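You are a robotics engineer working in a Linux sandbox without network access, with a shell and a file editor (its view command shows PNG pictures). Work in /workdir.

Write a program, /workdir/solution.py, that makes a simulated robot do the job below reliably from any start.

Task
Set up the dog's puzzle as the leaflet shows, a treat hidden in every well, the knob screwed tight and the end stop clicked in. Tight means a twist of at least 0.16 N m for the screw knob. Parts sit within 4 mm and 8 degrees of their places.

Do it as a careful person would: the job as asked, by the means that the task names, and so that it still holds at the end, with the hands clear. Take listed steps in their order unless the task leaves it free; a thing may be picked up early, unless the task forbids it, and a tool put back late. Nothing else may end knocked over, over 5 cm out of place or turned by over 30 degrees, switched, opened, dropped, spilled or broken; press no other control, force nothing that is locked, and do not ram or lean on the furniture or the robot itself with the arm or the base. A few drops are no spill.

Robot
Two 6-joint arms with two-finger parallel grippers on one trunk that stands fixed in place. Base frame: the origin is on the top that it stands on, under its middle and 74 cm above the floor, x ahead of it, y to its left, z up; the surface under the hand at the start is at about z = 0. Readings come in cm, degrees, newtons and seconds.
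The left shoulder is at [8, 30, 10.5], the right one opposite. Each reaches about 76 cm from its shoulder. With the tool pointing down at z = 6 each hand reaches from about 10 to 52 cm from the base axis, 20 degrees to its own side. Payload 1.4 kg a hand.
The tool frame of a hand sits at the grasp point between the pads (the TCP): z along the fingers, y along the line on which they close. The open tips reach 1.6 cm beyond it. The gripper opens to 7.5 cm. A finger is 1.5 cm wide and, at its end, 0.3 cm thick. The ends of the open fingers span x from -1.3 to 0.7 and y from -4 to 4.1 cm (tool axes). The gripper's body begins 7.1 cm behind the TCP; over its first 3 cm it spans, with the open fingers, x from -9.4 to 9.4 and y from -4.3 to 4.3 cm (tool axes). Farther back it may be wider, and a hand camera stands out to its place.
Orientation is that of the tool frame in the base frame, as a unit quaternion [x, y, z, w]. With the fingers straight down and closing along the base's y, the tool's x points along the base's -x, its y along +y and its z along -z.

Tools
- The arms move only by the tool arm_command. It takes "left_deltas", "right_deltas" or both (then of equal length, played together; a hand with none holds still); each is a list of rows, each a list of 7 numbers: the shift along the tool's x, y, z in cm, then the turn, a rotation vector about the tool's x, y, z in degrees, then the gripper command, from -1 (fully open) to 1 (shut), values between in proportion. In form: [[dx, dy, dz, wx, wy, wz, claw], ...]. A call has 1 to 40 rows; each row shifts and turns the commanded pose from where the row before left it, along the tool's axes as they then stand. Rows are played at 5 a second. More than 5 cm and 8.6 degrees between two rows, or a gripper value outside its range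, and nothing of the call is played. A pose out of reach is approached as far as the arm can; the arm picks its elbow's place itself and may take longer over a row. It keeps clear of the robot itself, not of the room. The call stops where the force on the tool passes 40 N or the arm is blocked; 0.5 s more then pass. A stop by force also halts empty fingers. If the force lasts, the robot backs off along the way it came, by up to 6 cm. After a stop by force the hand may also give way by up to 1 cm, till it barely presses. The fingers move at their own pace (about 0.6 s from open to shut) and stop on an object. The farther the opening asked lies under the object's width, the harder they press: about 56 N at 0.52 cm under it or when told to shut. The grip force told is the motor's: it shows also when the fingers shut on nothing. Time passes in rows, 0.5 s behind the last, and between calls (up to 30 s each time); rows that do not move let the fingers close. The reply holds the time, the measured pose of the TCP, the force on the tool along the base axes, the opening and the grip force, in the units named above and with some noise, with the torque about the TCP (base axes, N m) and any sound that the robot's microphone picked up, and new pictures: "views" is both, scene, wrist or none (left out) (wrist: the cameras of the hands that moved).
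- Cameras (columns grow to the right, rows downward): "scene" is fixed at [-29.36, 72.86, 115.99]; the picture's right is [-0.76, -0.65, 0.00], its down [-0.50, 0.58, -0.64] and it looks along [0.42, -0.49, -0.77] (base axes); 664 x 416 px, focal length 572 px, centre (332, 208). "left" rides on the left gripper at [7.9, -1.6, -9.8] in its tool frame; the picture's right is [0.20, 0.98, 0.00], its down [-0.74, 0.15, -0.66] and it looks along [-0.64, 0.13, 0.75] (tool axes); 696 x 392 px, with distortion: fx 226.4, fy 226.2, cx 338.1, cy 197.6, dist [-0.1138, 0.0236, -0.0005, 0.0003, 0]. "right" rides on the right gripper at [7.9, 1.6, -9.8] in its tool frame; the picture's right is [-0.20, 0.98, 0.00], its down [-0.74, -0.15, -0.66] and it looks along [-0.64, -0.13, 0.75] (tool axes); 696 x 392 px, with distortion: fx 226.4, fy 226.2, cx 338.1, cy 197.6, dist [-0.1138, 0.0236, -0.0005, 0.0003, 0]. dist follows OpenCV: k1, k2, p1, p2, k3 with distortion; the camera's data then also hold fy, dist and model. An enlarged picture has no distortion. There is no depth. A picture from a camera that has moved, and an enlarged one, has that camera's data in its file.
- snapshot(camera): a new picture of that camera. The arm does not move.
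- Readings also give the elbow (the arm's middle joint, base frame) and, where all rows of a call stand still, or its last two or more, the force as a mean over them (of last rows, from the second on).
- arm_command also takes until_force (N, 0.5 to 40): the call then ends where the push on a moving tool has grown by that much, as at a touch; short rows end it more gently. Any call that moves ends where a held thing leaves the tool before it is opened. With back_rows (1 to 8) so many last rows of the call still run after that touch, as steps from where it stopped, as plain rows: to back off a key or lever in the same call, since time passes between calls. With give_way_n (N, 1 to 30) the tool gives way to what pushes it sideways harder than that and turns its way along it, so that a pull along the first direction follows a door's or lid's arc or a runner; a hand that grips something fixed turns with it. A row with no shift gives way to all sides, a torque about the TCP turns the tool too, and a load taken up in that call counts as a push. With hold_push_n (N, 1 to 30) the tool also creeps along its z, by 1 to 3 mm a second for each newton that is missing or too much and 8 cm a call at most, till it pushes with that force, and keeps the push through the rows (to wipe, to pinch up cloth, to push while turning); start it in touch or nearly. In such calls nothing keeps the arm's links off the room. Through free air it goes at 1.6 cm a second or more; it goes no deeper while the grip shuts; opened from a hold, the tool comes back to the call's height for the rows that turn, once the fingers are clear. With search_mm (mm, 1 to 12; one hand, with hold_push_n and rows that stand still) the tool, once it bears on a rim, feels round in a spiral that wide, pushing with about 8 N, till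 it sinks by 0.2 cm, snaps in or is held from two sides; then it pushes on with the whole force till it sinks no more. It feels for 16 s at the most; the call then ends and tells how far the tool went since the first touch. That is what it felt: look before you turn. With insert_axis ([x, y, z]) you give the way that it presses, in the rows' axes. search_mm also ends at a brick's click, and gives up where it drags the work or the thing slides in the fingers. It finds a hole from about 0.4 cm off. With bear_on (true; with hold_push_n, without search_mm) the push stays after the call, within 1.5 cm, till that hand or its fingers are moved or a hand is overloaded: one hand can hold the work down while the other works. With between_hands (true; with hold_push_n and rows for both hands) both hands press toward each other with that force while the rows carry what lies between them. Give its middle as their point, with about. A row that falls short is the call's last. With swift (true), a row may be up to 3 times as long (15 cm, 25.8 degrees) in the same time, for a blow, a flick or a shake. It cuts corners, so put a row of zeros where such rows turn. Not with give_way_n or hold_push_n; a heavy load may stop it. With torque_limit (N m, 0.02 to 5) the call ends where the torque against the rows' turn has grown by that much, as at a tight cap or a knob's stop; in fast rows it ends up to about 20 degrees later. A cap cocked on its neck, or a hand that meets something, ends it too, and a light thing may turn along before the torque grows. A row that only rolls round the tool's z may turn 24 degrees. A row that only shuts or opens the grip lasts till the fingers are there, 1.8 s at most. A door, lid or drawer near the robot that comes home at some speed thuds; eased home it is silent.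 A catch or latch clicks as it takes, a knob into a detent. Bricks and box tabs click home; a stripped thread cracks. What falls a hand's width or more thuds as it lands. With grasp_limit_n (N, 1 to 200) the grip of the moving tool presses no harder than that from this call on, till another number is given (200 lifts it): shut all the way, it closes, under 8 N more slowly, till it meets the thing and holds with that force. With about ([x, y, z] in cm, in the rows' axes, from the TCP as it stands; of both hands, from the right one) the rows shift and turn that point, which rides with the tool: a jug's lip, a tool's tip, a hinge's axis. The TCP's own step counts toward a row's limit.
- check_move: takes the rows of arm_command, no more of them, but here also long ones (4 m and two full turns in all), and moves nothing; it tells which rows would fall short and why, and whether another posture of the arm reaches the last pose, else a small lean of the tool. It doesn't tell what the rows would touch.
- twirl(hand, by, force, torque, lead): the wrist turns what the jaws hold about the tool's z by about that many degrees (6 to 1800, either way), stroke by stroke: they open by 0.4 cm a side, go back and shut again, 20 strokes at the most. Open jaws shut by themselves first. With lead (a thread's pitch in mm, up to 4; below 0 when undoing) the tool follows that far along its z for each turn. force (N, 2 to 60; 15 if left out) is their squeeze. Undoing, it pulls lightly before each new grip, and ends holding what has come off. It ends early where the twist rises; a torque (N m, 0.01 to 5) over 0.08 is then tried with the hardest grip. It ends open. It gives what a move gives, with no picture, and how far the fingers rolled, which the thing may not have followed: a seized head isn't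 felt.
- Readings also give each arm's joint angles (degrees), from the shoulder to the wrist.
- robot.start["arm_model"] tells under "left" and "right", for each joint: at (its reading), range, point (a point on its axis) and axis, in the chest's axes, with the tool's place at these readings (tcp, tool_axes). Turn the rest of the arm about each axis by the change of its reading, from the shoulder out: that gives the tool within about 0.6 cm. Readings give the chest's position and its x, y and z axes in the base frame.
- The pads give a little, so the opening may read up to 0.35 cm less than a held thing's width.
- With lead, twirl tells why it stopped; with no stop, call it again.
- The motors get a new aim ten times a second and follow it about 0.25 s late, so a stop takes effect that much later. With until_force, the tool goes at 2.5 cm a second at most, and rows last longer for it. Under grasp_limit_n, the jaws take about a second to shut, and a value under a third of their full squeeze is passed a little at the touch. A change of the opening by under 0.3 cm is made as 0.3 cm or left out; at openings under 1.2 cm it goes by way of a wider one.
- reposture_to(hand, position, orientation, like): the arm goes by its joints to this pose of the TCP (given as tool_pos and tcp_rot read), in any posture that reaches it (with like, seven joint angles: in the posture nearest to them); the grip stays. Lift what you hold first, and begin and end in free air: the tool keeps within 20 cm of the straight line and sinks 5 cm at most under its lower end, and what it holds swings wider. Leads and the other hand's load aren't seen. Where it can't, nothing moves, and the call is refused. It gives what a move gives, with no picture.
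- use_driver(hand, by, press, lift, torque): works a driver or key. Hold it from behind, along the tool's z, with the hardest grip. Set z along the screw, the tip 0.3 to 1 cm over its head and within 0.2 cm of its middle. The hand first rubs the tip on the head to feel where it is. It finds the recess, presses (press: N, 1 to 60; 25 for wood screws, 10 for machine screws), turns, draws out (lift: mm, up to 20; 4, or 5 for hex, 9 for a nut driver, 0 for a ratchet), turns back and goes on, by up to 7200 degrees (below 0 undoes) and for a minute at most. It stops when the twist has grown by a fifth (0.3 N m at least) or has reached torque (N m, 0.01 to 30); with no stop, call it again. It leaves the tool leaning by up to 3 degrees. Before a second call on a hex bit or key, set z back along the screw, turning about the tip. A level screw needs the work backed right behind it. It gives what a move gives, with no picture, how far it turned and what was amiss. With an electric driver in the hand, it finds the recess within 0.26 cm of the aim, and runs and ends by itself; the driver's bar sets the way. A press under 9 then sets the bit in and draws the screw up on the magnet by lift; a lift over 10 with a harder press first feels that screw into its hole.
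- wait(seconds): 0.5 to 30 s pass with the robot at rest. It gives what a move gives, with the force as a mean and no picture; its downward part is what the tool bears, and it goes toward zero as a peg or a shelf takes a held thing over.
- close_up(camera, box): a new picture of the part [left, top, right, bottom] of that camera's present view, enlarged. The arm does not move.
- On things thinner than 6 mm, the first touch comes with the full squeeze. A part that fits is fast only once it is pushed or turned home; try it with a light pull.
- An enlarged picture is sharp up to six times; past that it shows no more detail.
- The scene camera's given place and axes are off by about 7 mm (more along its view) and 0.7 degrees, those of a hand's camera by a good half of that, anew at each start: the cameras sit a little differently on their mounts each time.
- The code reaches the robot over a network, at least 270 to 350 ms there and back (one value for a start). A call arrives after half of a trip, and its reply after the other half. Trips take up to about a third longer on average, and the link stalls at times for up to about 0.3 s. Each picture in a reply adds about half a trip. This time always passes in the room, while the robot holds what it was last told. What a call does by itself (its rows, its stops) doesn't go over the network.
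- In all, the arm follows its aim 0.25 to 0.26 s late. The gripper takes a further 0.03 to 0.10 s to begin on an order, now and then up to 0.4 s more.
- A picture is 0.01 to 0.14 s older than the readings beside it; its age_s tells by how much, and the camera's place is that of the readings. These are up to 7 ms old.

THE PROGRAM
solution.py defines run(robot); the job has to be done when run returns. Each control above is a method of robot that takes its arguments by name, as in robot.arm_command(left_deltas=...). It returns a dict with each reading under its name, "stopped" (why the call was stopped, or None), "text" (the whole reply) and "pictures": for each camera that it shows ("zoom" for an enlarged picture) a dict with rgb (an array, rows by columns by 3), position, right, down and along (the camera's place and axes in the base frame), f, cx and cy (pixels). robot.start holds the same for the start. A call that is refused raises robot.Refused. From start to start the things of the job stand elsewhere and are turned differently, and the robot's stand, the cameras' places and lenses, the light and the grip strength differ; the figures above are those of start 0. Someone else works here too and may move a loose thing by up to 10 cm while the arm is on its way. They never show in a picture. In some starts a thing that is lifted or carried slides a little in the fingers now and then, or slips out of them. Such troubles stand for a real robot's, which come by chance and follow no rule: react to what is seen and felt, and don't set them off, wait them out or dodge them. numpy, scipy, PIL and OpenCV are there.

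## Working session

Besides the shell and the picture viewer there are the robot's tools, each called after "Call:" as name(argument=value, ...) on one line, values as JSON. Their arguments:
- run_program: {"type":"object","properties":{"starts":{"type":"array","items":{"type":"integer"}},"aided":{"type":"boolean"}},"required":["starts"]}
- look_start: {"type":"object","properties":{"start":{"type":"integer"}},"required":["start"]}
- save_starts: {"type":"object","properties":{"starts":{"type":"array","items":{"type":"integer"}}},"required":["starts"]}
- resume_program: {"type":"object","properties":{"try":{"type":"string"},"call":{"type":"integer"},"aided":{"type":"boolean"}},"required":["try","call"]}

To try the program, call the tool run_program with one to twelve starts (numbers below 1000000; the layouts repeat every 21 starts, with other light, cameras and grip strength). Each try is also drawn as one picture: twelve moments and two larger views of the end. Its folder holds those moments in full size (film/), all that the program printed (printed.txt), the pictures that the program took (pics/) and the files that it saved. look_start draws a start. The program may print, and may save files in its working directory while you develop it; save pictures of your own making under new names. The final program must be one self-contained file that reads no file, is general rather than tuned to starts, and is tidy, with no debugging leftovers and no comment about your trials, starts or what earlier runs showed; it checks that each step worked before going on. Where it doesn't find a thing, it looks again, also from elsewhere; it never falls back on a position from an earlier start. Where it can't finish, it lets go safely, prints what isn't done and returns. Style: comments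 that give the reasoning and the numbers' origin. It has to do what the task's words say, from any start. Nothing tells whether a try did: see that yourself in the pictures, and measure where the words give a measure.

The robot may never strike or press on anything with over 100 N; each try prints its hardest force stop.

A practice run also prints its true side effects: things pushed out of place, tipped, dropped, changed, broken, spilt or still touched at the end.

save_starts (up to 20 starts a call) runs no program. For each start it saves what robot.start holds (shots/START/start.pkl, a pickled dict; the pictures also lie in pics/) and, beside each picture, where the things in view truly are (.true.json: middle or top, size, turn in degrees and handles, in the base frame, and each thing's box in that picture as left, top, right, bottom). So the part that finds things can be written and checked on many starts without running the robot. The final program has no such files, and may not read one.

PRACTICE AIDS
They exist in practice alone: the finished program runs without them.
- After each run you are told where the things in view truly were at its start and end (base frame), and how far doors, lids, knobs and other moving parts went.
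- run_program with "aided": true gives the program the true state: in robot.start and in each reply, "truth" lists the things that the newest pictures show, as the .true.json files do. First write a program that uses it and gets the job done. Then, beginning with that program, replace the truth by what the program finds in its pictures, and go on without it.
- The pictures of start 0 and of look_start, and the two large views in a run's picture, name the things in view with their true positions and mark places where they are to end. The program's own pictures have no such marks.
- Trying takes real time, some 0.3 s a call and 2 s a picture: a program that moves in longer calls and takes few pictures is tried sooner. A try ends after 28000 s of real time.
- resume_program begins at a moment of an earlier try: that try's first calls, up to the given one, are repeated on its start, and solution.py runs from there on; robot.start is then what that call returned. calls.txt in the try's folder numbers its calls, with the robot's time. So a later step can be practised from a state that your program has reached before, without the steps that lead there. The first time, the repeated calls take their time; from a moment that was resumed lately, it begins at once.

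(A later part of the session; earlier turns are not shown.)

Call:
run_program(starts=[13,7,3,12,14,15,16,17,18,19], aided=true)

```text
start 13: the program ran to its end; ended at 1517 s after 687 calls; force stops 0; side effects: none; picture: runs/020_start13/film.png
truly, at the start (base frame, cm): dog puzzle board middle [23.0, -1.6, 3.9], turned -84.0 degrees; bone shaped treat middle [15.4, -34.2, 1.1], turned 7.0 degrees; bone shaped treat middle [16.1, -39.0, 1.1], turned 13.0 degrees; bone shaped treat middle [16.9, -43.8, 1.1], turned 5.0 degrees; bone shaped treat middle [17.7, -48.7, 1.1], turned 1.0 degrees; bone shaped treat middle [20.7, -33.3, 1.1], turned 17.0 degrees; bone shaped treat middle [21.5, -38.2, 1.1], turned 10.0 degrees; bone shaped treat middle [22.2, -43.0, 1.1], turned 12.0 degrees; bone shaped treat middle [23.0, -47.8, 1.1], turned 10.0 degrees; red stopper middle [41.5, -20.8, 2.0], turned -9.0 degrees; yellow stopper middle [40.0, -13.5, 2.0], turned -97.0 degrees; blue slide middle [42.4, 30.0, 1.6], turned -93.0 degrees; orange slide middle [42.1, 20.1, 1.6], turned -10.0 degrees; spacer ring middle [44.3, -6.2, 2.3], turned -85.0 degrees; puzzle disc middle [23.6, 34.8, 1.4], turned 173.0 degrees; locking peg middle [54.6, 24.5, 2.3], turned -124.0 degrees
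truly, at the end (base frame, cm): dog puzzle board middle [23.0, -1.6, 3.9], turned -84.0 degrees; red stopper middle [28.4, -4.0, 4.7], turned 24.0 degrees; green stopper middle [29.1, -10.3, 4.7], turned 173.0 degrees; yellow stopper middle [29.7, -16.6, 4.7], turned -109.0 degrees; blue slide middle [18.6, -6.0, 4.9], turned -84.0 degrees; orange slide middle [19.3, -11.4, 4.9], turned -84.0 degrees; puzzle disc middle [22.0, 8.2, 5.2], turned -82.0 degrees; locking peg middle [25.3, 3.8, 4.5], turned -170.0 degrees; screw knob middle [22.0, 8.2, 7.7], turned -138.0 degrees; end stop middle [19.8, -16.2, 4.2], turned -107.0 degrees; biscuit tray middle [19.4, -41.0, 0.5], turned -82.0 degrees
The puzzle is set up.

start 7: the program ran to its end; ended at 1322 s after 560 calls; force stops 0; side effects: none; picture: runs/020_start7/film.png
truly, at the start (base frame, cm): dog puzzle board middle [25.2, -11.2, 3.9], turned -87.0 degrees; bone shaped treat middle [17.8, -41.0, 1.1], turned -27.0 degrees; bone shaped treat middle [15.7, -45.5, 1.1], turned -21.0 degrees; bone shaped treat middle [13.6, -49.9, 1.1], turned -29.0 degrees; bone shaped treat middle [11.5, -54.3, 1.1], turned -33.0 degrees; bone shaped treat middle [22.7, -43.4, 1.1], turned -17.0 degrees; bone shaped treat middle [20.6, -47.8, 1.1], turned -24.0 degrees; bone shaped treat middle [18.5, -52.2, 1.1], turned -23.0 degrees; bone shaped treat middle [16.4, -56.6, 1.1], turned -24.0 degrees; red stopper middle [48.6, -46.9, 2.0], turned -177.0 degrees; green stopper middle [34.1, -43.2, 2.0], turned 47.0 degrees; yellow stopper middle [45.3, -55.1, 2.0], turned -143.0 degrees; blue slide middle [59.5, 17.0, 1.6], turned 78.0 degrees; orange slide middle [44.9, 2.9, 1.6], turned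 96.0 degrees; spacer ring middle [41.2, -16.8, 2.3], turned -94.0 degrees; puzzle disc middle [26.5, 23.8, 1.4], turned -28.0 degrees
truly, at the end (base frame, cm): dog puzzle board middle [25.2, -11.2, 3.9], turned -87.0 degrees; red stopper middle [30.6, -14.0, 4.7], turned -121.0 degrees; green stopper middle [30.9, -20.3, 4.7], turned 86.0 degrees; yellow stopper middle [31.3, -26.6, 4.7], turned -95.0 degrees; blue slide middle [20.6, -15.5, 4.9], turned -87.0 degrees; orange slide middle [20.9, -20.9, 4.9], turned 93.0 degrees; puzzle disc middle [24.6, -1.4, 5.2], turned -87.0 degrees; locking peg middle [27.6, -6.0, 4.5], turned -85.0 degrees; screw knob middle [24.7, -1.4, 7.7], turned -141.0 degrees; end stop middle [21.3, -25.7, 4.2], turned -100.0 degrees; biscuit tray middle [17.1, -48.8, 0.5], turned -115.0 degrees
The puzzle is set up.

start 3: the program ran to its end; ended at 1273 s after 540 calls; force stops 0; side effects: none; picture: runs/020_start3/film.png
truly, at the start (base frame, cm): dog puzzle board middle [28.5, -15.0, 3.9], turned -90.0 degrees; bone shaped treat middle [21.8, -40.6, 1.1], turned -2.0 degrees; bone shaped treat middle [21.8, -45.5, 1.1], turned 4.0 degrees; bone shaped treat middle [21.8, -50.4, 1.1], turned -4.0 degrees; bone shaped treat middle [21.8, -55.3, 1.1], turned -8.0 degrees; bone shaped treat middle [27.2, -40.6, 1.1], turned 8.0 degrees; bone shaped treat middle [27.2, -45.5, 1.1], turned 1.0 degrees; bone shaped treat middle [27.2, -50.4, 1.1], turned 3.0 degrees; bone shaped treat middle [27.2, -55.3, 1.1], turned 1.0 degrees; red stopper middle [44.5, -37.0, 2.0], turned 170.0 degrees; green stopper middle [46.8, -56.0, 2.0], turned 146.0 degrees; yellow stopper middle [8.3, -50.5, 2.0],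 turned 53.0 degrees; blue slide middle [45.8, 0.5, 1.6], turned -88.0 degrees; orange slide middle [55.4, 18.7, 1.6], turned -87.0 degrees; spacer ring middle [43.7, -19.1, 2.3], turned -93.0 degrees; puzzle disc middle [22.5, 19.8, 1.4], turned -27.0 degrees
truly, at the end (base frame, cm): dog puzzle board middle [28.5, -15.0, 3.9], turned -90.0 degrees; red stopper middle [33.6, -18.0, 4.7], turned -83.0 degrees; green stopper middle [33.8, -24.2, 4.7], turned -169.0 degrees; yellow stopper middle [33.7, -30.6, 4.7], turned 133.0 degrees; blue slide middle [23.8, -19.0, 4.9], turned -90.0 degrees; orange slide middle [23.8, -24.4, 4.9], turned 90.0 degrees; puzzle disc middle [28.4, -5.2, 5.2], turned -91.0 degrees; locking peg middle [31.2, -10.0, 4.5], turned 51.0 degrees; screw knob middle [28.5, -5.2, 7.7], turned 107.0 degrees; end stop middle [23.8, -29.2, 4.2], turned 106.0 degrees; biscuit tray middle [24.5, -48.0, 0.5], turned -90.0 degrees
The puzzle is set up.

start 12: the program ran to its end; ended at 1613 s after 750 calls; force stops 0; side effects: none; picture: runs/020_start12/film.png
truly, at the start (base frame, cm): dog puzzle board middle [28.2, -15.7, 3.9], turned -91.0 degrees; bone shaped treat middle [21.8, -40.6, 1.1], turned -2.0 degrees; bone shaped treat middle [21.8, -45.5, 1.1], turned 4.0 degrees; bone shaped treat middle [21.8, -50.4, 1.1], turned -4.0 degrees; bone shaped treat middle [21.8, -55.3, 1.1], turned -8.0 degrees; bone shaped treat middle [27.2, -40.6, 1.1], turned 8.0 degrees; bone shaped treat middle [27.2, -45.5, 1.1], turned 1.0 degrees; bone shaped treat middle [27.2, -50.4, 1.1], turned 3.0 degrees; bone shaped treat middle [27.2, -55.3, 1.1], turned 1.0 degrees; red stopper middle [11.9, -17.7, 2.0],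 turned 173.0 degrees; green stopper middle [39.6, -61.4, 2.0], turned 27.0 degrees; yellow stopper middle [6.7, -49.6, 2.0], turned -27.0 degrees; blue slide middle [51.2, 16.1, 1.6], turned -80.0 degrees; orange slide middle [42.3, 23.0, 1.6], turned 97.0 degrees; spacer ring middle [45.8, -22.9, 2.3], turned -76.0 degrees; puzzle disc middle [24.5, 16.8, 1.4], turned 57.0 degrees
truly, at the end (base frame, cm): dog puzzle board middle [28.2, -15.7, 3.9], turned -91.0 degrees; red stopper middle [33.3, -18.8, 4.7], turned 163.0 degrees; green stopper middle [33.4, -25.0, 4.7], turned 81.0 degrees; yellow stopper middle [33.2, -31.3, 4.7], turned 63.0 degrees; blue slide middle [23.4, -19.6, 4.9], turned 89.0 degrees; orange slide middle [23.3, -25.0, 4.9], turned -91.0 degrees; puzzle disc middle [28.3, -5.9, 5.2], turned -91.0 degrees; locking peg middle [31.0, -10.6, 4.5], turned -53.0 degrees; screw knob middle [28.4, -5.9, 7.7], turned 36.0 degrees; end stop middle [23.3, -29.9, 4.2], turned 129.0 degrees; biscuit tray middle [24.5, -48.0, 0.5], turned -90.0 degrees
The puzzle is set up.

start 14: the program ran to its end; ended at 1133 s after 491 calls; force stops 0; side effects: puzzle knob is still touched; picture: runs/020_start14/film.png
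truly, at the start (base frame, cm): dog puzzle board middle [23.8, 10.1, 3.9], turned -92.0 degrees; bone shaped treat middle [22.0, -23.2, 1.1], turned 11.0 degrees; bone shaped treat middle [22.6, -28.0, 1.1], turned 3.0 degrees; bone shaped treat middle [23.2, -32.9, 1.1], turned 0.0 degrees; bone shaped treat middle [26.8, -17.6, 1.1], turned 16.0 degrees; bone shaped treat middle [27.4, -22.5, 1.1], turned 8.0 degrees; bone shaped treat middle [28.0, -27.3, 1.1], turned 10.0 degrees; bone shaped treat middle [28.6, -32.2, 1.1], turned 9.0 degrees; red stopper middle [43.5, -24.5, 2.0], turned 85.0 degrees; green stopper middle [23.9, -46.9, 2.0], turned 171.0 degrees; yellow stopper middle [42.3, -37.4, 2.0], turned 137.0 degrees; blue slide middle [42.2, 23.1, 1.6], turned 31.0 degrees; orange slide middle [42.9, 47.1, 1.6], turned 21.0 degrees; spacer ring middle [39.9, -6.6, 2.3], turned -113.0 degrees; puzzle disc middle [23.5, 45.0, 1.4], turned -129.0 degrees; locking peg middle [53.3, 32.7, 2.3], turned 107.0 degrees
truly, at the end (base frame, cm): dog puzzle board middle [23.8, 10.1, 3.9], turned -92.0 degrees; bone shaped treat middle [21.5, 15.6, 1.9], turned 88.0 degrees; red stopper middle [28.9, 6.9, 4.7], turned 144.0 degrees; green stopper middle [28.6, 0.5, 4.7], turned -84.0 degrees; yellow stopper middle [28.4, -5.7, 4.7], turned -150.0 degrees; blue slide middle [19.0, 6.3, 4.9], turned -92.0 degrees; orange slide middle [18.7, 0.9, 4.9], turned -92.0 degrees; puzzle disc middle [24.1, 19.9, 5.2], turned -92.0 degrees; locking peg middle [53.3, 32.7, 2.3], turned 107.0 degrees; screw knob middle [11.2, -8.3, 13.3], turned -144.0 degrees; end stop middle [18.5, -3.9, 4.2], turned -80.0 degrees; biscuit tray middle [25.0, -25.2, 0.5], turned -83.0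 degrees; peg holder middle [42.2, -1.2, 1.2], turned -113.0 degrees
Stopped at screw knob: row 1 (row 1: the arm would meet the robot's body; short by 2.2 cm and 6.0 degrees).
The hands are not folded away: row 1 (row 1: the arm would meet the robot's body; short by 0.8 cm and 4.0 degrees).
Not done: screw knob, locking peg.

start 15: the program ran to its end; ended at 1310 s after 531 calls; force stops 0; side effects: none; picture: runs/020_start15/film.png
truly, at the start (base frame, cm): dog puzzle board middle [28.1, 24.3, 3.9], turned -90.0 degrees; bone shaped treat middle [17.3, -2.3, 1.1], turned -13.0 degrees; bone shaped treat middle [16.4, -7.1, 1.1], turned -7.0 degrees; bone shaped treat middle [15.5, -11.9, 1.1], turned -15.0 degrees; bone shaped treat middle [14.6, -16.7, 1.1], turned -18.0 degrees; bone shaped treat middle [22.6, -3.3, 1.1], turned -2.0 degrees; bone shaped treat middle [21.7, -8.1, 1.1], turned -10.0 degrees; bone shaped treat middle [20.8, -12.9, 1.1], turned -8.0 degrees; bone shaped treat middle [19.9, -17.7, 1.1], turned -9.0 degrees; red stopper middle [11.9, 15.8, 2.0], turned 95.0 degrees; green stopper middle [35.8, -2.2, 2.0], turned 90.0 degrees; yellow stopper middle [50.4, -9.8, 2.0], turned -177.0 degrees; blue slide middle [36.6, 52.7, 1.6], turned -140.0 degrees; orange slide middle [46.4, 69.1, 1.6], turned -41.0 degrees; spacer ring middle [44.2, 23.4, 2.3], turned -85.0 degrees; puzzle disc middle [21.7, 62.4, 1.4], turned -176.0 degrees
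truly, at the end (base frame, cm): dog puzzle board middle [28.1, 24.3, 3.9], turned -90.0 degrees; red stopper middle [33.3, 21.3, 4.7], turned 115.0 degrees; green stopper middle [33.4, 14.9, 4.7], turned 80.0 degrees; yellow stopper middle [33.3, 8.7, 4.7], turned -141.0 degrees; blue slide middle [23.4, 20.3, 4.9], turned 90.0 degrees; orange slide middle [23.4, 14.9, 4.9], turned -90.0 degrees; puzzle disc middle [28.1, 34.0, 5.2], turned -90.0 degrees; locking peg middle [44.3, 47.8, 2.3], turned 110.0 degrees; screw knob middle [57.2, 1.8, 1.0], turned -87.0 degrees; end stop middle [23.4, 10.0, 4.2], turned 4.0 degrees; top frame middle [0.8, -84.0, 0.6], turned -90.0 degrees; birdfeeder roof middle [18.5, -86.5, 3.3], turned -90.0 degrees
Stopped at screw knob: no hand can take it to its place.
Not done: screw knob, locking peg.

start 16: the program ran to its end; ended at 3261 s after 1156 calls; force stops 0; side effects: none; picture: runs/020_start16/film.png
truly, at the start (base frame, cm): dog puzzle board middle [28.8, 24.7, 3.9], turned -94.0 degrees; bone shaped treat middle [18.1, -3.0, 1.1], turned -19.0 degrees; bone shaped treat middle [16.6, -7.7, 1.1], turned -13.0 degrees; bone shaped treat middle [15.2, -12.4, 1.1], turned -21.0 degrees; bone shaped treat middle [13.8, -17.1, 1.1], turned -24.0 degrees; bone shaped treat middle [23.2, -4.6, 1.1], turned -8.0 degrees; bone shaped treat middle [21.8, -9.3, 1.1], turned -16.0 degrees; bone shaped treat middle [20.4, -14.0, 1.1], turned -14.0 degrees; bone shaped treat middle [19.0, -18.7, 1.1], turned -15.0 degrees; red stopper middle [50.7, -5.3, 2.0], turned 96.0 degrees; green stopper middle [41.8, -6.9, 2.0], turned -105.0 degrees; yellow stopper middle [36.1, -19.9, 2.0], turned 60.0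 degrees; blue slide middle [30.7, 52.0, 1.6], turned -116.0 degrees; orange slide middle [41.2, 51.5, 1.6], turned 28.0 degrees; spacer ring middle [44.0, 24.0, 2.3], turned -90.0 degrees; puzzle disc middle [9.3, 58.3, 1.4], turned 82.0 degrees
truly, at the end (base frame, cm): dog puzzle board middle [28.9, 24.7, 3.9], turned -94.0 degrees; bone shaped treat middle [26.7, 30.9, 1.9], turned -94.0 degrees; bone shaped treat middle [34.4, 34.2, 1.9], turned 83.0 degrees; bone shaped treat middle [27.7, 38.8, 1.9], turned 84.0 degrees; red stopper middle [33.9, 21.3, 4.7], turned 111.0 degrees; green stopper middle [33.5, 15.0, 4.7], turned -101.0 degrees; yellow stopper middle [32.8, 8.9, 4.7], turned 102.0 degrees; blue slide middle [23.8, 21.1, 4.9], turned 86.0 degrees; orange slide middle [23.4, 15.7, 4.9], turned -94.0 degrees; spacer ring middle [44.0, 24.0, 2.3], turned -90.0 degrees; puzzle disc middle [9.3, 58.3, 1.4], turned 82.0 degrees; locking peg middle [51.3, 53.5, 2.3], turned -169.0 degrees; screw knob middle [32.3, -5.1, 1.0], turned 123.0 degrees; end stop middle [49.2, 30.6, 1.9], turned 40.0 degrees; top frame middle [0.8, -84.0, 0.6], turned -90.0 degrees; birdfeeder roof middle [18.5, -86.5, 3.3], turned -90.0 degrees
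Stopped at end stop: it isn't to be seen.
Not done: end stop, spacer ring, disc, screw knob, locking peg.

start 17: the program ran to its end; ended at 1335 s after 557 calls; force stops 0; side effects: none; picture: runs/020_start17/film.png
truly, at the start (base frame, cm): dog puzzle board middle [22.7, -16.0, 3.9], turned -88.0 degrees; bone shaped treat middle [20.3, -44.2, 1.1], turned -17.0 degrees; bone shaped treat middle [19.0, -48.9, 1.1], turned -11.0 degrees; bone shaped treat middle [17.7, -53.6, 1.1], turned -19.0 degrees; bone shaped treat middle [16.5, -58.4, 1.1], turned -22.0 degrees; bone shaped treat middle [25.5, -45.6, 1.1], turned -7.0 degrees; bone shaped treat middle [24.2, -50.3, 1.1], turned -14.0 degrees; bone shaped treat middle [22.9, -55.0, 1.1], turned -12.0 degrees; bone shaped treat middle [21.7, -59.8, 1.1], turned -14.0 degrees; red stopper middle [49.0, -62.3, 2.0], turned 28.0 degrees; green stopper middle [36.1, -43.6, 2.0], turned 139.0 degrees; yellow stopper middle [54.7, -43.8, 2.0], turned 25.0 degrees; blue slide middle [45.9, 5.8, 1.6], turned 7.0 degrees; orange slide middle [51.3, 19.8, 1.6], turned -71.0 degrees; spacer ring middle [39.1, -24.2, 2.3], turned -119.0 degrees; puzzle disc middle [16.5, 15.5, 1.4], turned 82.0 degrees
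truly, at the end (base frame, cm): dog puzzle board middle [22.7, -16.0, 3.9], turned -88.0 degrees; red stopper middle [28.1, -18.7, 4.7], turned 76.0 degrees; green stopper middle [28.3, -25.1, 4.7], turned 168.0 degrees; yellow stopper middle [28.5, -31.4, 4.7], turned 29.0 degrees; blue slide middle [18.1, -20.1, 4.9], turned -88.0 degrees; orange slide middle [18.3, -25.5, 4.9], turned -88.0 degrees; puzzle disc middle [22.3, -6.1, 5.2], turned -88.0 degrees; locking peg middle [25.3, -10.8, 4.5], turned 35.0 degrees; screw knob middle [22.4, -6.2, 7.7], turned -34.0 degrees; end stop middle [18.5, -30.4, 4.2], turned -32.0 degrees; biscuit tray middle [21.0, -52.0, 0.5], turned -105.0 degrees
The puzzle is set up.

start 18: the program did not end by itself; ended at 62 s after 18 calls; force stops 0; side effects: none; picture: runs/020_start18/film.png
truly, at the start (base frame, cm): dog puzzle board middle [24.6, -20.0, 3.9], turned -93.0 degrees; bone shaped treat middle [7.7, -49.5, 1.1], turned 18.0 degrees; bone shaped treat middle [9.4, -54.1, 1.1], turned 24.0 degrees; bone shaped treat middle [11.0, -58.7, 1.1], turned 16.0 degrees; bone shaped treat middle [12.7, -63.4, 1.1], turned 12.0 degrees; bone shaped treat middle [12.8, -47.7, 1.1], turned 28.0 degrees; bone shaped treat middle [14.5, -52.3, 1.1], turned 21.0 degrees; bone shaped treat middle [16.1, -56.9, 1.1], turned 22.0 degrees; bone shaped treat middle [17.8, -61.5, 1.1], turned 21.0 degrees; red stopper middle [42.5, -49.9, 2.0], turned 85.0 degrees; green stopper middle [30.3, -69.8, 2.0], turned 176.0 degrees; yellow stopper middle [34.6, -48.5, 2.0], turned -14.0 degrees; blue slide middle [32.9, 10.2, 1.6], turned -125.0 degrees; orange slide middle [48.4, 10.1, 1.6], turned 3.0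 degrees; spacer ring middle [39.5, -20.1, 2.3], turned -94.0 degrees; puzzle disc middle [14.8, 14.3, 1.4], turned -167.0 degrees
truly, at the end (base frame, cm): dog puzzle board middle [24.6, -20.0, 3.9], turned -93.0 degrees; bone shaped treat middle [7.7, -49.5, 1.1], turned 18.0 degrees; bone shaped treat middle [9.4, -54.1, 1.1], turned 24.0 degrees; bone shaped treat middle [11.0, -58.7, 1.1], turned 16.0 degrees; bone shaped treat middle [12.7, -63.4, 1.1], turned 12.0 degrees; bone shaped treat middle [12.8, -47.7, 1.1], turned 28.0 degrees; bone shaped treat middle [14.5, -52.3, 1.1], turned 21.0 degrees; bone shaped treat middle [16.1, -56.9, 1.1], turned 22.0 degrees; bone shaped treat middle [17.8, -61.5, 1.1], turned 21.0 degrees; red stopper middle [42.5, -49.9, 2.0], turned 85.0 degrees; green stopper middle [30.3, -69.8, 2.0], turned 176.0 degrees; yellow stopper middle [34.6, -48.5, 2.0], turned -14.0 degrees; blue slide middle [32.9, 10.2, 1.6], turned -125.0 degrees; orange slide middle [48.4, 10.1, 1.6], turned 3.0 degrees; spacer ring middle [39.5, -20.1, 2.3], turned -94.0 degrees; puzzle disc middle [14.8, 14.3, 1.4], turned -167.0 degrees

start 19: the program ran to its end; ended at 1333 s after 578 calls; force stops 0; side effects: none; picture: runs/020_start19/film.png
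truly, at the start (base frame, cm): dog puzzle board middle [29.5, 15.7, 3.9], turned -92.0 degrees; bone shaped treat middle [26.2, -10.9, 1.1], turned 7.0 degrees; bone shaped treat middle [26.9, -15.7, 1.1], turned 13.0 degrees; bone shaped treat middle [27.7, -20.5, 1.1], turned 5.0 degrees; bone shaped treat middle [28.5, -25.4, 1.1], turned 2.0 degrees; bone shaped treat middle [32.3, -14.8, 1.1], turned 10.0 degrees; bone shaped treat middle [33.0, -19.7, 1.1], turned 12.0 degrees; bone shaped treat middle [33.8, -24.5, 1.1], turned 10.0 degrees; red stopper middle [41.2, -34.7, 2.0], turned -101.0 degrees; green stopper middle [54.9, -17.6, 2.0], turned 39.0 degrees; yellow stopper middle [19.9, -39.3, 2.0], turned -138.0 degrees; blue slide middle [36.3, 42.5, 1.6], turned -96.0 degrees; orange slide middle [45.3, 43.4, 1.6], turned -21.0 degrees; spacer ring middle [46.7, 7.1, 2.3], turned -89.0 degrees; puzzle disc middle [17.9, 47.3, 1.4], turned -39.0 degrees; locking peg middle [44.2, 24.6, 2.3], turned -19.0 degrees
truly, at the end (base frame, cm): dog puzzle board middle [29.5, 15.7, 3.9], turned -92.0 degrees; red stopper middle [34.6, 12.6, 4.7], turned -41.0 degrees; green stopper middle [34.4, 6.2, 4.7], turned 72.0 degrees; yellow stopper middle [34.0, 0.0, 4.7], turned -67.0 degrees; blue slide middle [24.7, 11.9, 4.9], turned 88.0 degrees; orange slide middle [24.4, 6.5, 4.9], turned -92.0 degrees; puzzle disc middle [29.8, 25.6, 5.2], turned -93.0 degrees; locking peg middle [32.4, 20.7, 4.5], turned -93.0 degrees; screw knob middle [29.9, 25.5, 7.7], turned 178.0 degrees; end stop middle [24.3, 1.7, 4.2], turned 157.0 degrees; top frame middle [0.8, -94.0, 0.6], turned -90.0 degrees; biscuit tray middle [30.0, -17.7, 0.5], turned -81.0 degrees
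The puzzle is set up.
```

```bash
cd /workdir && cp -r src /tmp/src_run020 && ls runs | tail -30 && wc -l src/*.py && free -m
```

```text
014_start13
015_start10
015_start11
015_start13
015_start2
015_start4
015_start7
015_start8
015_start9
016_start13
017_start2
018_start11
019_start0
019_start12
019_start13
019_start3
019_start4
019_start7
019_start8
019_start9
020_start12
020_start13
020_start14
020_start15
020_start16
020_start17
020_start18
020_start19
020_start3
020_start7
   124 src/a_geom.py
   171 src/b_parts.py
   431 src/c_vision.py
   384 src/d_arm.py
   341 src/e_world.py
   288 src/f_plan.py
   595 src/g_job.py
  2334 total
               total        used        free      shared  buff/cache   available
Mem:            3984         373        3463          13         378        3611
Swap:              0           0           0
```

```bash
cd /workdir && cat runs/020_start18/printed.txt | tail -20; tail -20 runs/020_start18/dbg.txt; ls runs/020_start18; tail -5 runs/020_start18/calls.txt | cut -c1-200
```

```text
[0 0]     update 221/278 surprise 2.2 [-0.41 -0.11  0.14 -0.3  -0.45  0.09]
[0 0]     update 239/280 surprise 8.5 [ 0.62  0.01 -0.76  0.26 -0.48 -0.08]
[18 62]   search_board True [ 24.01 -20.02 -92.97]
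[18 62]     update 260/380 surprise 4.8 [-1.69 -0.77 -2.87 -3.95  2.45 -0.7 ]
calls.txt
dbg.txt
film
film.png
pics
printed.txt
solution.py
14 46.4 s arm_command
15 49.6 s arm_command
16 52.7 s arm_command
17 55.8 s arm_command
18 61.6 s arm_command
```

```bash
cd /workdir && cat src/a_geom.py src/b_parts.py
```

```text
import itertools
import re
from dataclasses import dataclass, replace
from functools import cache, cached_property, partial

import cv2
import numpy as np
from scipy.spatial import ConvexHull
from scipy.spatial.transform import Rotation


# ---------------------------------------------------------------------------
# Geometry. Lengths are cm, angles degrees, poses 4 x 4 matrices.
# ---------------------------------------------------------------------------

def rx(a):
    c, s = np.cos(np.radians(a)), np.sin(np.radians(a))
    return np.array([[1, 0, 0], [0, c, -s], [0, s, c]])


def ry(a):
    c, s = np.cos(np.radians(a)), np.sin(np.radians(a))
    return np.array([[c, 0, s], [0, 1, 0], [-s, 0, c]])


def rz(a):
    c, s = np.cos(np.radians(a)), np.sin(np.radians(a))
    return np.array([[c, -s, 0], [s, c, 0], [0, 0, 1]])


def pose(R=None, p=(0, 0, 0)):
    T = np.eye(4)
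    T[:3, 3] = p
    if R is not None:
        T[:3, :3] = R
    return T


def shift(x=0.0, y=0.0, z=0.0):
    return pose(None, (x, y, z))


def inv(T):
    return pose(T[:3, :3].T, -T[:3, :3].T @ T[:3, 3])


def apply(T, points):
    return np.asarray(points, float) @ T[:3, :3].T + T[:3, 3]


def from_step(x):
    """The pose of a step [shift, rotation vector], as in a row of arm_command."""
    return pose(cv2.Rodrigues(np.radians(np.asarray(x[3:6], float)))[0], x[:3])


def to_step(T):
    return np.r_[T[:3, 3], Rotation.from_matrix(T[:3, :3]).as_rotvec(degrees=True)]


def adjoint(T):
    """Carries a small step made in the frame T into the frame that T is given in."""
    R, (x, y, z) = T[:3, :3], np.radians(T[:3, 3])
    return np.block([[R, np.array([[0, -z, y], [z, 0, -x], [-y, x, 0]]) @ R],
                     [np.zeros((3, 3)), R]])


def spread(*sigmas):
    return np.diag(np.square(np.array(sigmas, float)))


def norm(v):
    return np.linalg.norm(v, axis=-1)


def unit(v):
    return v / np.maximum(norm(v), 1e-9)[..., None]


def wrap(angle, period=360.0):
    return (angle + period / 2) % period - period / 2


def bearing(v):
    return np.degrees(np.arctan2(v[1], v[0]))


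def yaw_of(T):
    return bearing(T[:2, 0])


def lean_of(T):
    return np.degrees(np.arccos(np.clip(T[2, 2], -1, 1)))


def ring(radius, z, centre=(0, 0), n=48):
    a = np.arange(n) * 2 * np.pi / n
    return np.c_[centre[0] + radius * np.cos(a), centre[1] + radius * np.sin(a), np.full(n, z)]


def turned(*profile, centre=(0, 0), n=48):
    """The corners of a convex turned piece, from its (radius, height) pairs."""
    return np.vstack([ring(r, z, centre, n) for r, z in profile])


def block(xs, ys, zs):
    return np.array(list(itertools.product(xs, ys, zs)), float)


def inside(points, piece):
    """Which points lie within a convex piece."""
    planes = ConvexHull(piece).equations
    return (points @ planes[:, :3].T + planes[:, 3]).max(1) < 0


def off_line(points, a, b):
    """The least distance of any of the points from the stretch between a and b."""
    along = np.clip((points - a) @ (b - a) / norm(b - a) ** 2, 0, 1)
    return norm(points - a - along[:, None] * (b - a)).min()


def between(a, b, step):
    """From a to b in even steps of at most `step` in any coordinate, without a itself."""
    n = int(np.abs(b - a).max() / step) + 1
    return [a + (b - a) * (k + 1) / n for k in range(n)]


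# ---------------------------------------------------------------------------
# The puzzle's measures, from fitting these shapes to close-ups (good to about 0.03 cm).
# The board's frame lies on the table under its middle, x toward the channel's open end;
# a part's frame lies under its foot.
# ---------------------------------------------------------------------------

TOP = 3.3
WELL_RADIUS, WELL_FLOOR = 2.09, 1.25
POST = np.array([-9.8, 0.0])
SHOULDER, POST_TIP, PITCH = 6.62, 7.9, 0.125
CHANNEL_Y, RAIL_TOP, LIP_TOP, CHANNEL_MOUTH = -4.7, 4.2, 4.6, 15.6
DISC_WELLS = [POST + 4.7 * rz(a)[:2, 0] for a in (90, 210, 330)]
RING_WELLS = {c: np.array([3.0 + 6.3 * i, 5.2]) for i, c in enumerate(('red', 'green', 'yellow'))}
SLIDE_WELLS = [np.array([4.0, CHANNEL_Y]), np.array([9.45, CHANNEL_Y])]
WELLS = DISC_WELLS + SLIDE_WELLS + list(RING_WELLS.values())
STOP_HOLE = np.array([14.25, CHANNEL_Y])
SMALL_HOLE = 5.5 * rz(30)[:2, 0]
PEG_HOLE = POST + SMALL_HOLE

SLAB = block((-19, 19), (-10, 10), (0, TOP))
FITTINGS = [block((0.4, 1.27), CHANNEL_Y + np.array([-3.4, 3.4]), (TOP, LIP_TOP)),
            turned((0.6, TOP), (0.6, SHOULDER), centre=POST, n=12),
            turned((0.4, SHOULDER), (0.4, POST_TIP), centre=POST, n=12)]
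for side in (-1, 1):
    FITTINGS += [block((1.27, 19), CHANNEL_Y + side * np.array([2.58, 3.4]), (TOP, RAIL_TOP)),
                 block((1.27, 12.2), CHANNEL_Y + side * np.array([1.97, 3.4]), (RAIL_TOP, LIP_TOP))]

RACK_TOP, TRAY_FLOOR, TRAY_RIM = 2.0, 0.4, 0.9


def rod(radius, foot, top, bevel=0.0, centre=(0, 0), n=48):
    """A cylinder whose upper edge is rounded by `bevel`."""
    edge = [(radius - bevel * (1 - np.cos(a)), top - bevel * (1 - np.sin(a)))
            for a in np.linspace(0, np.pi / 2, 4 if bevel else 1)]
    return turned((radius, foot), *edge, centre=centre, n=n)


@dataclass(eq=False)
class Part:
    """A kind of loose part."""

    name: str
    colour: str
    pieces: list          # convex pieces, each as its corners
    width: float          # between the pads
    tips: float           # how far above its foot the fingertips hold it
    squeeze: float        # N
    let_go: float = 0.9   # how much the fingers open to leave it
    period: float = 0     # it looks the same after this turn; 0 if it is round
    flats: float = 0      # it can be gripped at every such turn; 0 if at any
    face: float = 0       # the height of its widest flat face, if that shows a sharp edge
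    holes: tuple = ()     # radius, height and centre of each hole's upper rim
    perch: tuple = ()     # the colour of what it may lie on other than the table, and its foot's height there
    tumbles: tuple = ()   # the turns about x at which it can lie after a fall
    rights: float = 0     # let go at this tilt, it falls back on its foot: half of what would tip it
    holds: tuple = ()     # the height and the width of each place where it can be gripped along x

    def __post_init__(self):
        self.corners = np.vstack(self.pieces)
        self.height = self.corners[:, 2].max()
        self.radius = norm(self.corners[:, :2]).max()

    def resting(self, R):
        """Its pose when it is turned by R and touches the plane z = 0."""
        return pose(R, [0, 0, -(self.corners @ R[2]).min()])


# The treat is a biscuit, so it is held with less than the 7 N that dent soft food.
TREAT = Part('treat', 'treat',
             [rod(0.51, 0, 1.35, centre=(x, y), n=20) for x in (-1.185, 1.185) for y in (-0.42, 0.42)]
             + [block((-1.185, 1.185), (-0.55, 0.55), (0, 1.35))],
             width=1.8, tips=0.6, squeeze=4, let_go=0.4, period=180, flats=180, face=1.35,
             perch=('white', TRAY_FLOOR), tumbles=(90,), rights=27, holds=((0.7, 3.4),))
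STOPPERS = {c: Part(c + ' stopper', c,
                    [rod(1.95, 0, 0.6), rod(2.55, 0.62, 1.13), turned((2.3, 1.22), (0.9, 1.73)),
                     rod(0.9, 1.7, 2.73), rod(1.195, 2.73, 3.89, 0.2)],
                    width=2.4, tips=2.3, squeeze=35, face=1.13,
                    tumbles=(117,), rights=37, holds=((3.2, 2.4), (0.9, 5.1))) for c in RING_WELLS}
SLIDES = {c: Part(c + ' slide', c,
                  [block((-2.67, 2.67), (-2.47, 2.47), (0.02, 0.79)), rod(0.89, 0.79, 3.2, 0.2)],
                  width=1.8, tips=1.3, squeeze=35, period=180, face=0.79,
                  tumbles=(125,), rights=45, holds=((0.4, 5.2),)) for c in ('blue', 'orange')}
END_STOP = Part('end stop', 'white', [rod(0.7, 0, 1.05), rod(2.0, 1.05, 1.93), rod(0.9, 1.93, 3.95, 0.2)],
                width=1.8, tips=2.2, squeeze=45, face=1.93, perch=('wood', RACK_TOP - 1.05),
                tumbles=(39, 120), rights=8, holds=((3.0, 1.8), (1.5, 4.0)))
SPACER = Part('spacer ring', 'white', [rod(1.6, 0, 0.5)], width=3.2, tips=0.08, squeeze=25, face=0.5,
              holes=((0.65, 0.5, (0, 0)),), perch=('wood', RACK_TOP))
DISC = Part('disc', 'teal', [rod(7.58, 0, 1.0, n=96), rod(1.5, 1.0, 2.8)], width=3.0, tips=1.25, squeeze=35,
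            period=360, face=1.0, holes=((1.9, 1.0, (0, -4.7)), (0.59, 1.0, SMALL_HOLE), (0.65, 2.8, (0, 0))))
KNOB = Part('screw knob', 'black',
            [np.vstack([turned((1.6, 0), (1.6, 1.73), n=10), turned((0.9, 1.92), (0.1, 2.0), n=10)])],
            width=3.05, tips=0.35, squeeze=15, period=36, flats=36,
            tumbles=(90,), rights=29, holds=((1.0, 3.1),))
PEG = Part('locking peg', 'purple',
           [rod(0.485, 0, 2.52), np.vstack([ring(0.75, 2.52), rod(0.895, 2.66, 4.6, 0.15)])],
           width=1.8, tips=2.9, squeeze=35, tumbles=(90,), rights=3, holds=((3.6, 1.8),))
PARTS = [TREAT, *STOPPERS.values(), *SLIDES.values(), END_STOP, SPACER, DISC, KNOB, PEG]


@dataclass(eq=False)
class Goal:
    """Where a part belongs, in the board's frame."""

    part: Part
    spot: np.ndarray
    foot: float
    rims: tuple           # heights at which its foot can catch on the way down
    name: str = ''
    press: float = 0.3    # how far past its seat it is led; the arm gives about 1 cm to 8 N
    force: float = 0      # N, if it has to be pressed home after that

    def __post_init__(self):
        self.name = self.name or self.part.name
        self.pose = shift(*self.spot, self.foot)
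        self.hover = max(self.rims[0] + 1.5, LIP_TOP + 0.8)
        # A slide is let into the channel's open end; all else goes straight down.
        self.entry = shift(CHANNEL_MOUTH, CHANNEL_Y, TOP) if self.part in SLIDES.values() else self.pose


# In the leaflet's order. It shows the treats lying along the board.
# Deep in a well the fingers would meet its rim, so a treat drops the last 0.45 cm.
# The stoppers sit snug in their wells.
GOALS = [Goal(TREAT, well, WELL_FLOOR, (TOP,), f'treat in well {k + 1}', -0.45) for k, well in enumerate(WELLS)]
GOALS += [Goal(STOPPERS[colour], well, TOP - 0.6, (TOP,), press=2.0, force=15) for colour, well in RING_WELLS.items()]
GOALS += [Goal(part, well, TOP, (RAIL_TOP,)) for part, well in zip(SLIDES.values(), SLIDE_WELLS)]
GOALS += [Goal(END_STOP, STOP_HOLE, TOP - 1.05, (TOP,), force=30),
          Goal(SPACER, POST, TOP, (POST_TIP, SHOULDER)),
          Goal(DISC, POST, TOP + 0.5, (POST_TIP, SHOULDER)),
          Goal(KNOB, POST, SHOULDER, (POST_TIP,)),
          Goal(PEG, PEG_HOLE, TOP - 1.0, (TOP + 1.5, TOP), press=0.8)]


# ---------------------------------------------------------------------------
# The hand's measures in the tool frame, likewise from pictures.
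# ---------------------------------------------------------------------------

TIP, FINGER_FRONT = 1.6, 0.7
PADS = np.array([-0.1, 0, 0.9])   # the middle of the stretch that grips
# A finger is a wedge. Its sections: z, x of the back edge, and thickness at the front.
FINGER = [(TIP, -0.39, 0.28), (0.6, -1.3, 0.456), (-1.13, -2.88, 0.75), (-5.25, -5.4, 2.45), (-6.1, -5.4, 2.45)]


def fingers(gap):
    pieces = []
    for side in (-1, 1):
        cuts = [np.array([[back, 0, z], [back, 0.65 * thick, z], [FINGER_FRONT, 0, z], [FINGER_FRONT, thick, z]])
                for z, back, thick in FINGER]
        pieces += [(np.vstack(pair) + [0, gap / 2, 0]) * [1, side, 1] for pair in zip(cuts, cuts[1:])]
    return pieces


@cache
def finger_edges(gap):
    """Points a millimetre apart on the fingers' long edges."""
    return np.vstack([between(piece[k], piece[k + 4], 0.1) for piece in fingers(gap) for k in range(4)])


def hand_body(gap):
    """The gripper's plate and motor, and the carriages that the fingers ride on."""
    return [block((-9.4, 0.9), (-4.8, 4.8), (-9, -6.9)), turned((3, -9), (3, -16), centre=(-4.4, 0), n=12),
            *(block((-9.6, 0.9), (side * gap / 2, side * (gap / 2 + 2.7)), (-8, -5.9)) for side in (-1, 1))]


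# The mast between the arms: a round foot, a joint, and a pole that leans back by 20 degrees.
MAST = [rod(5.4, 0, 4), rod(4.2, 4, 10.5)]
MAST += [np.vstack([ring(2.6, z + 5, (0.5 - 0.33 * (z - 11), 0)), ring(2.6, z + 5, (-15, 0))])
         for z in range(10, 45, 5)]
# The plates under the mast and the arms, each as its middle and half its size.
PLATES = [((0, 0), (5.4, 5.4)), ((4.8, 30), (3.6, 10)), ((4.8, -30), (3.6, 10))]
```

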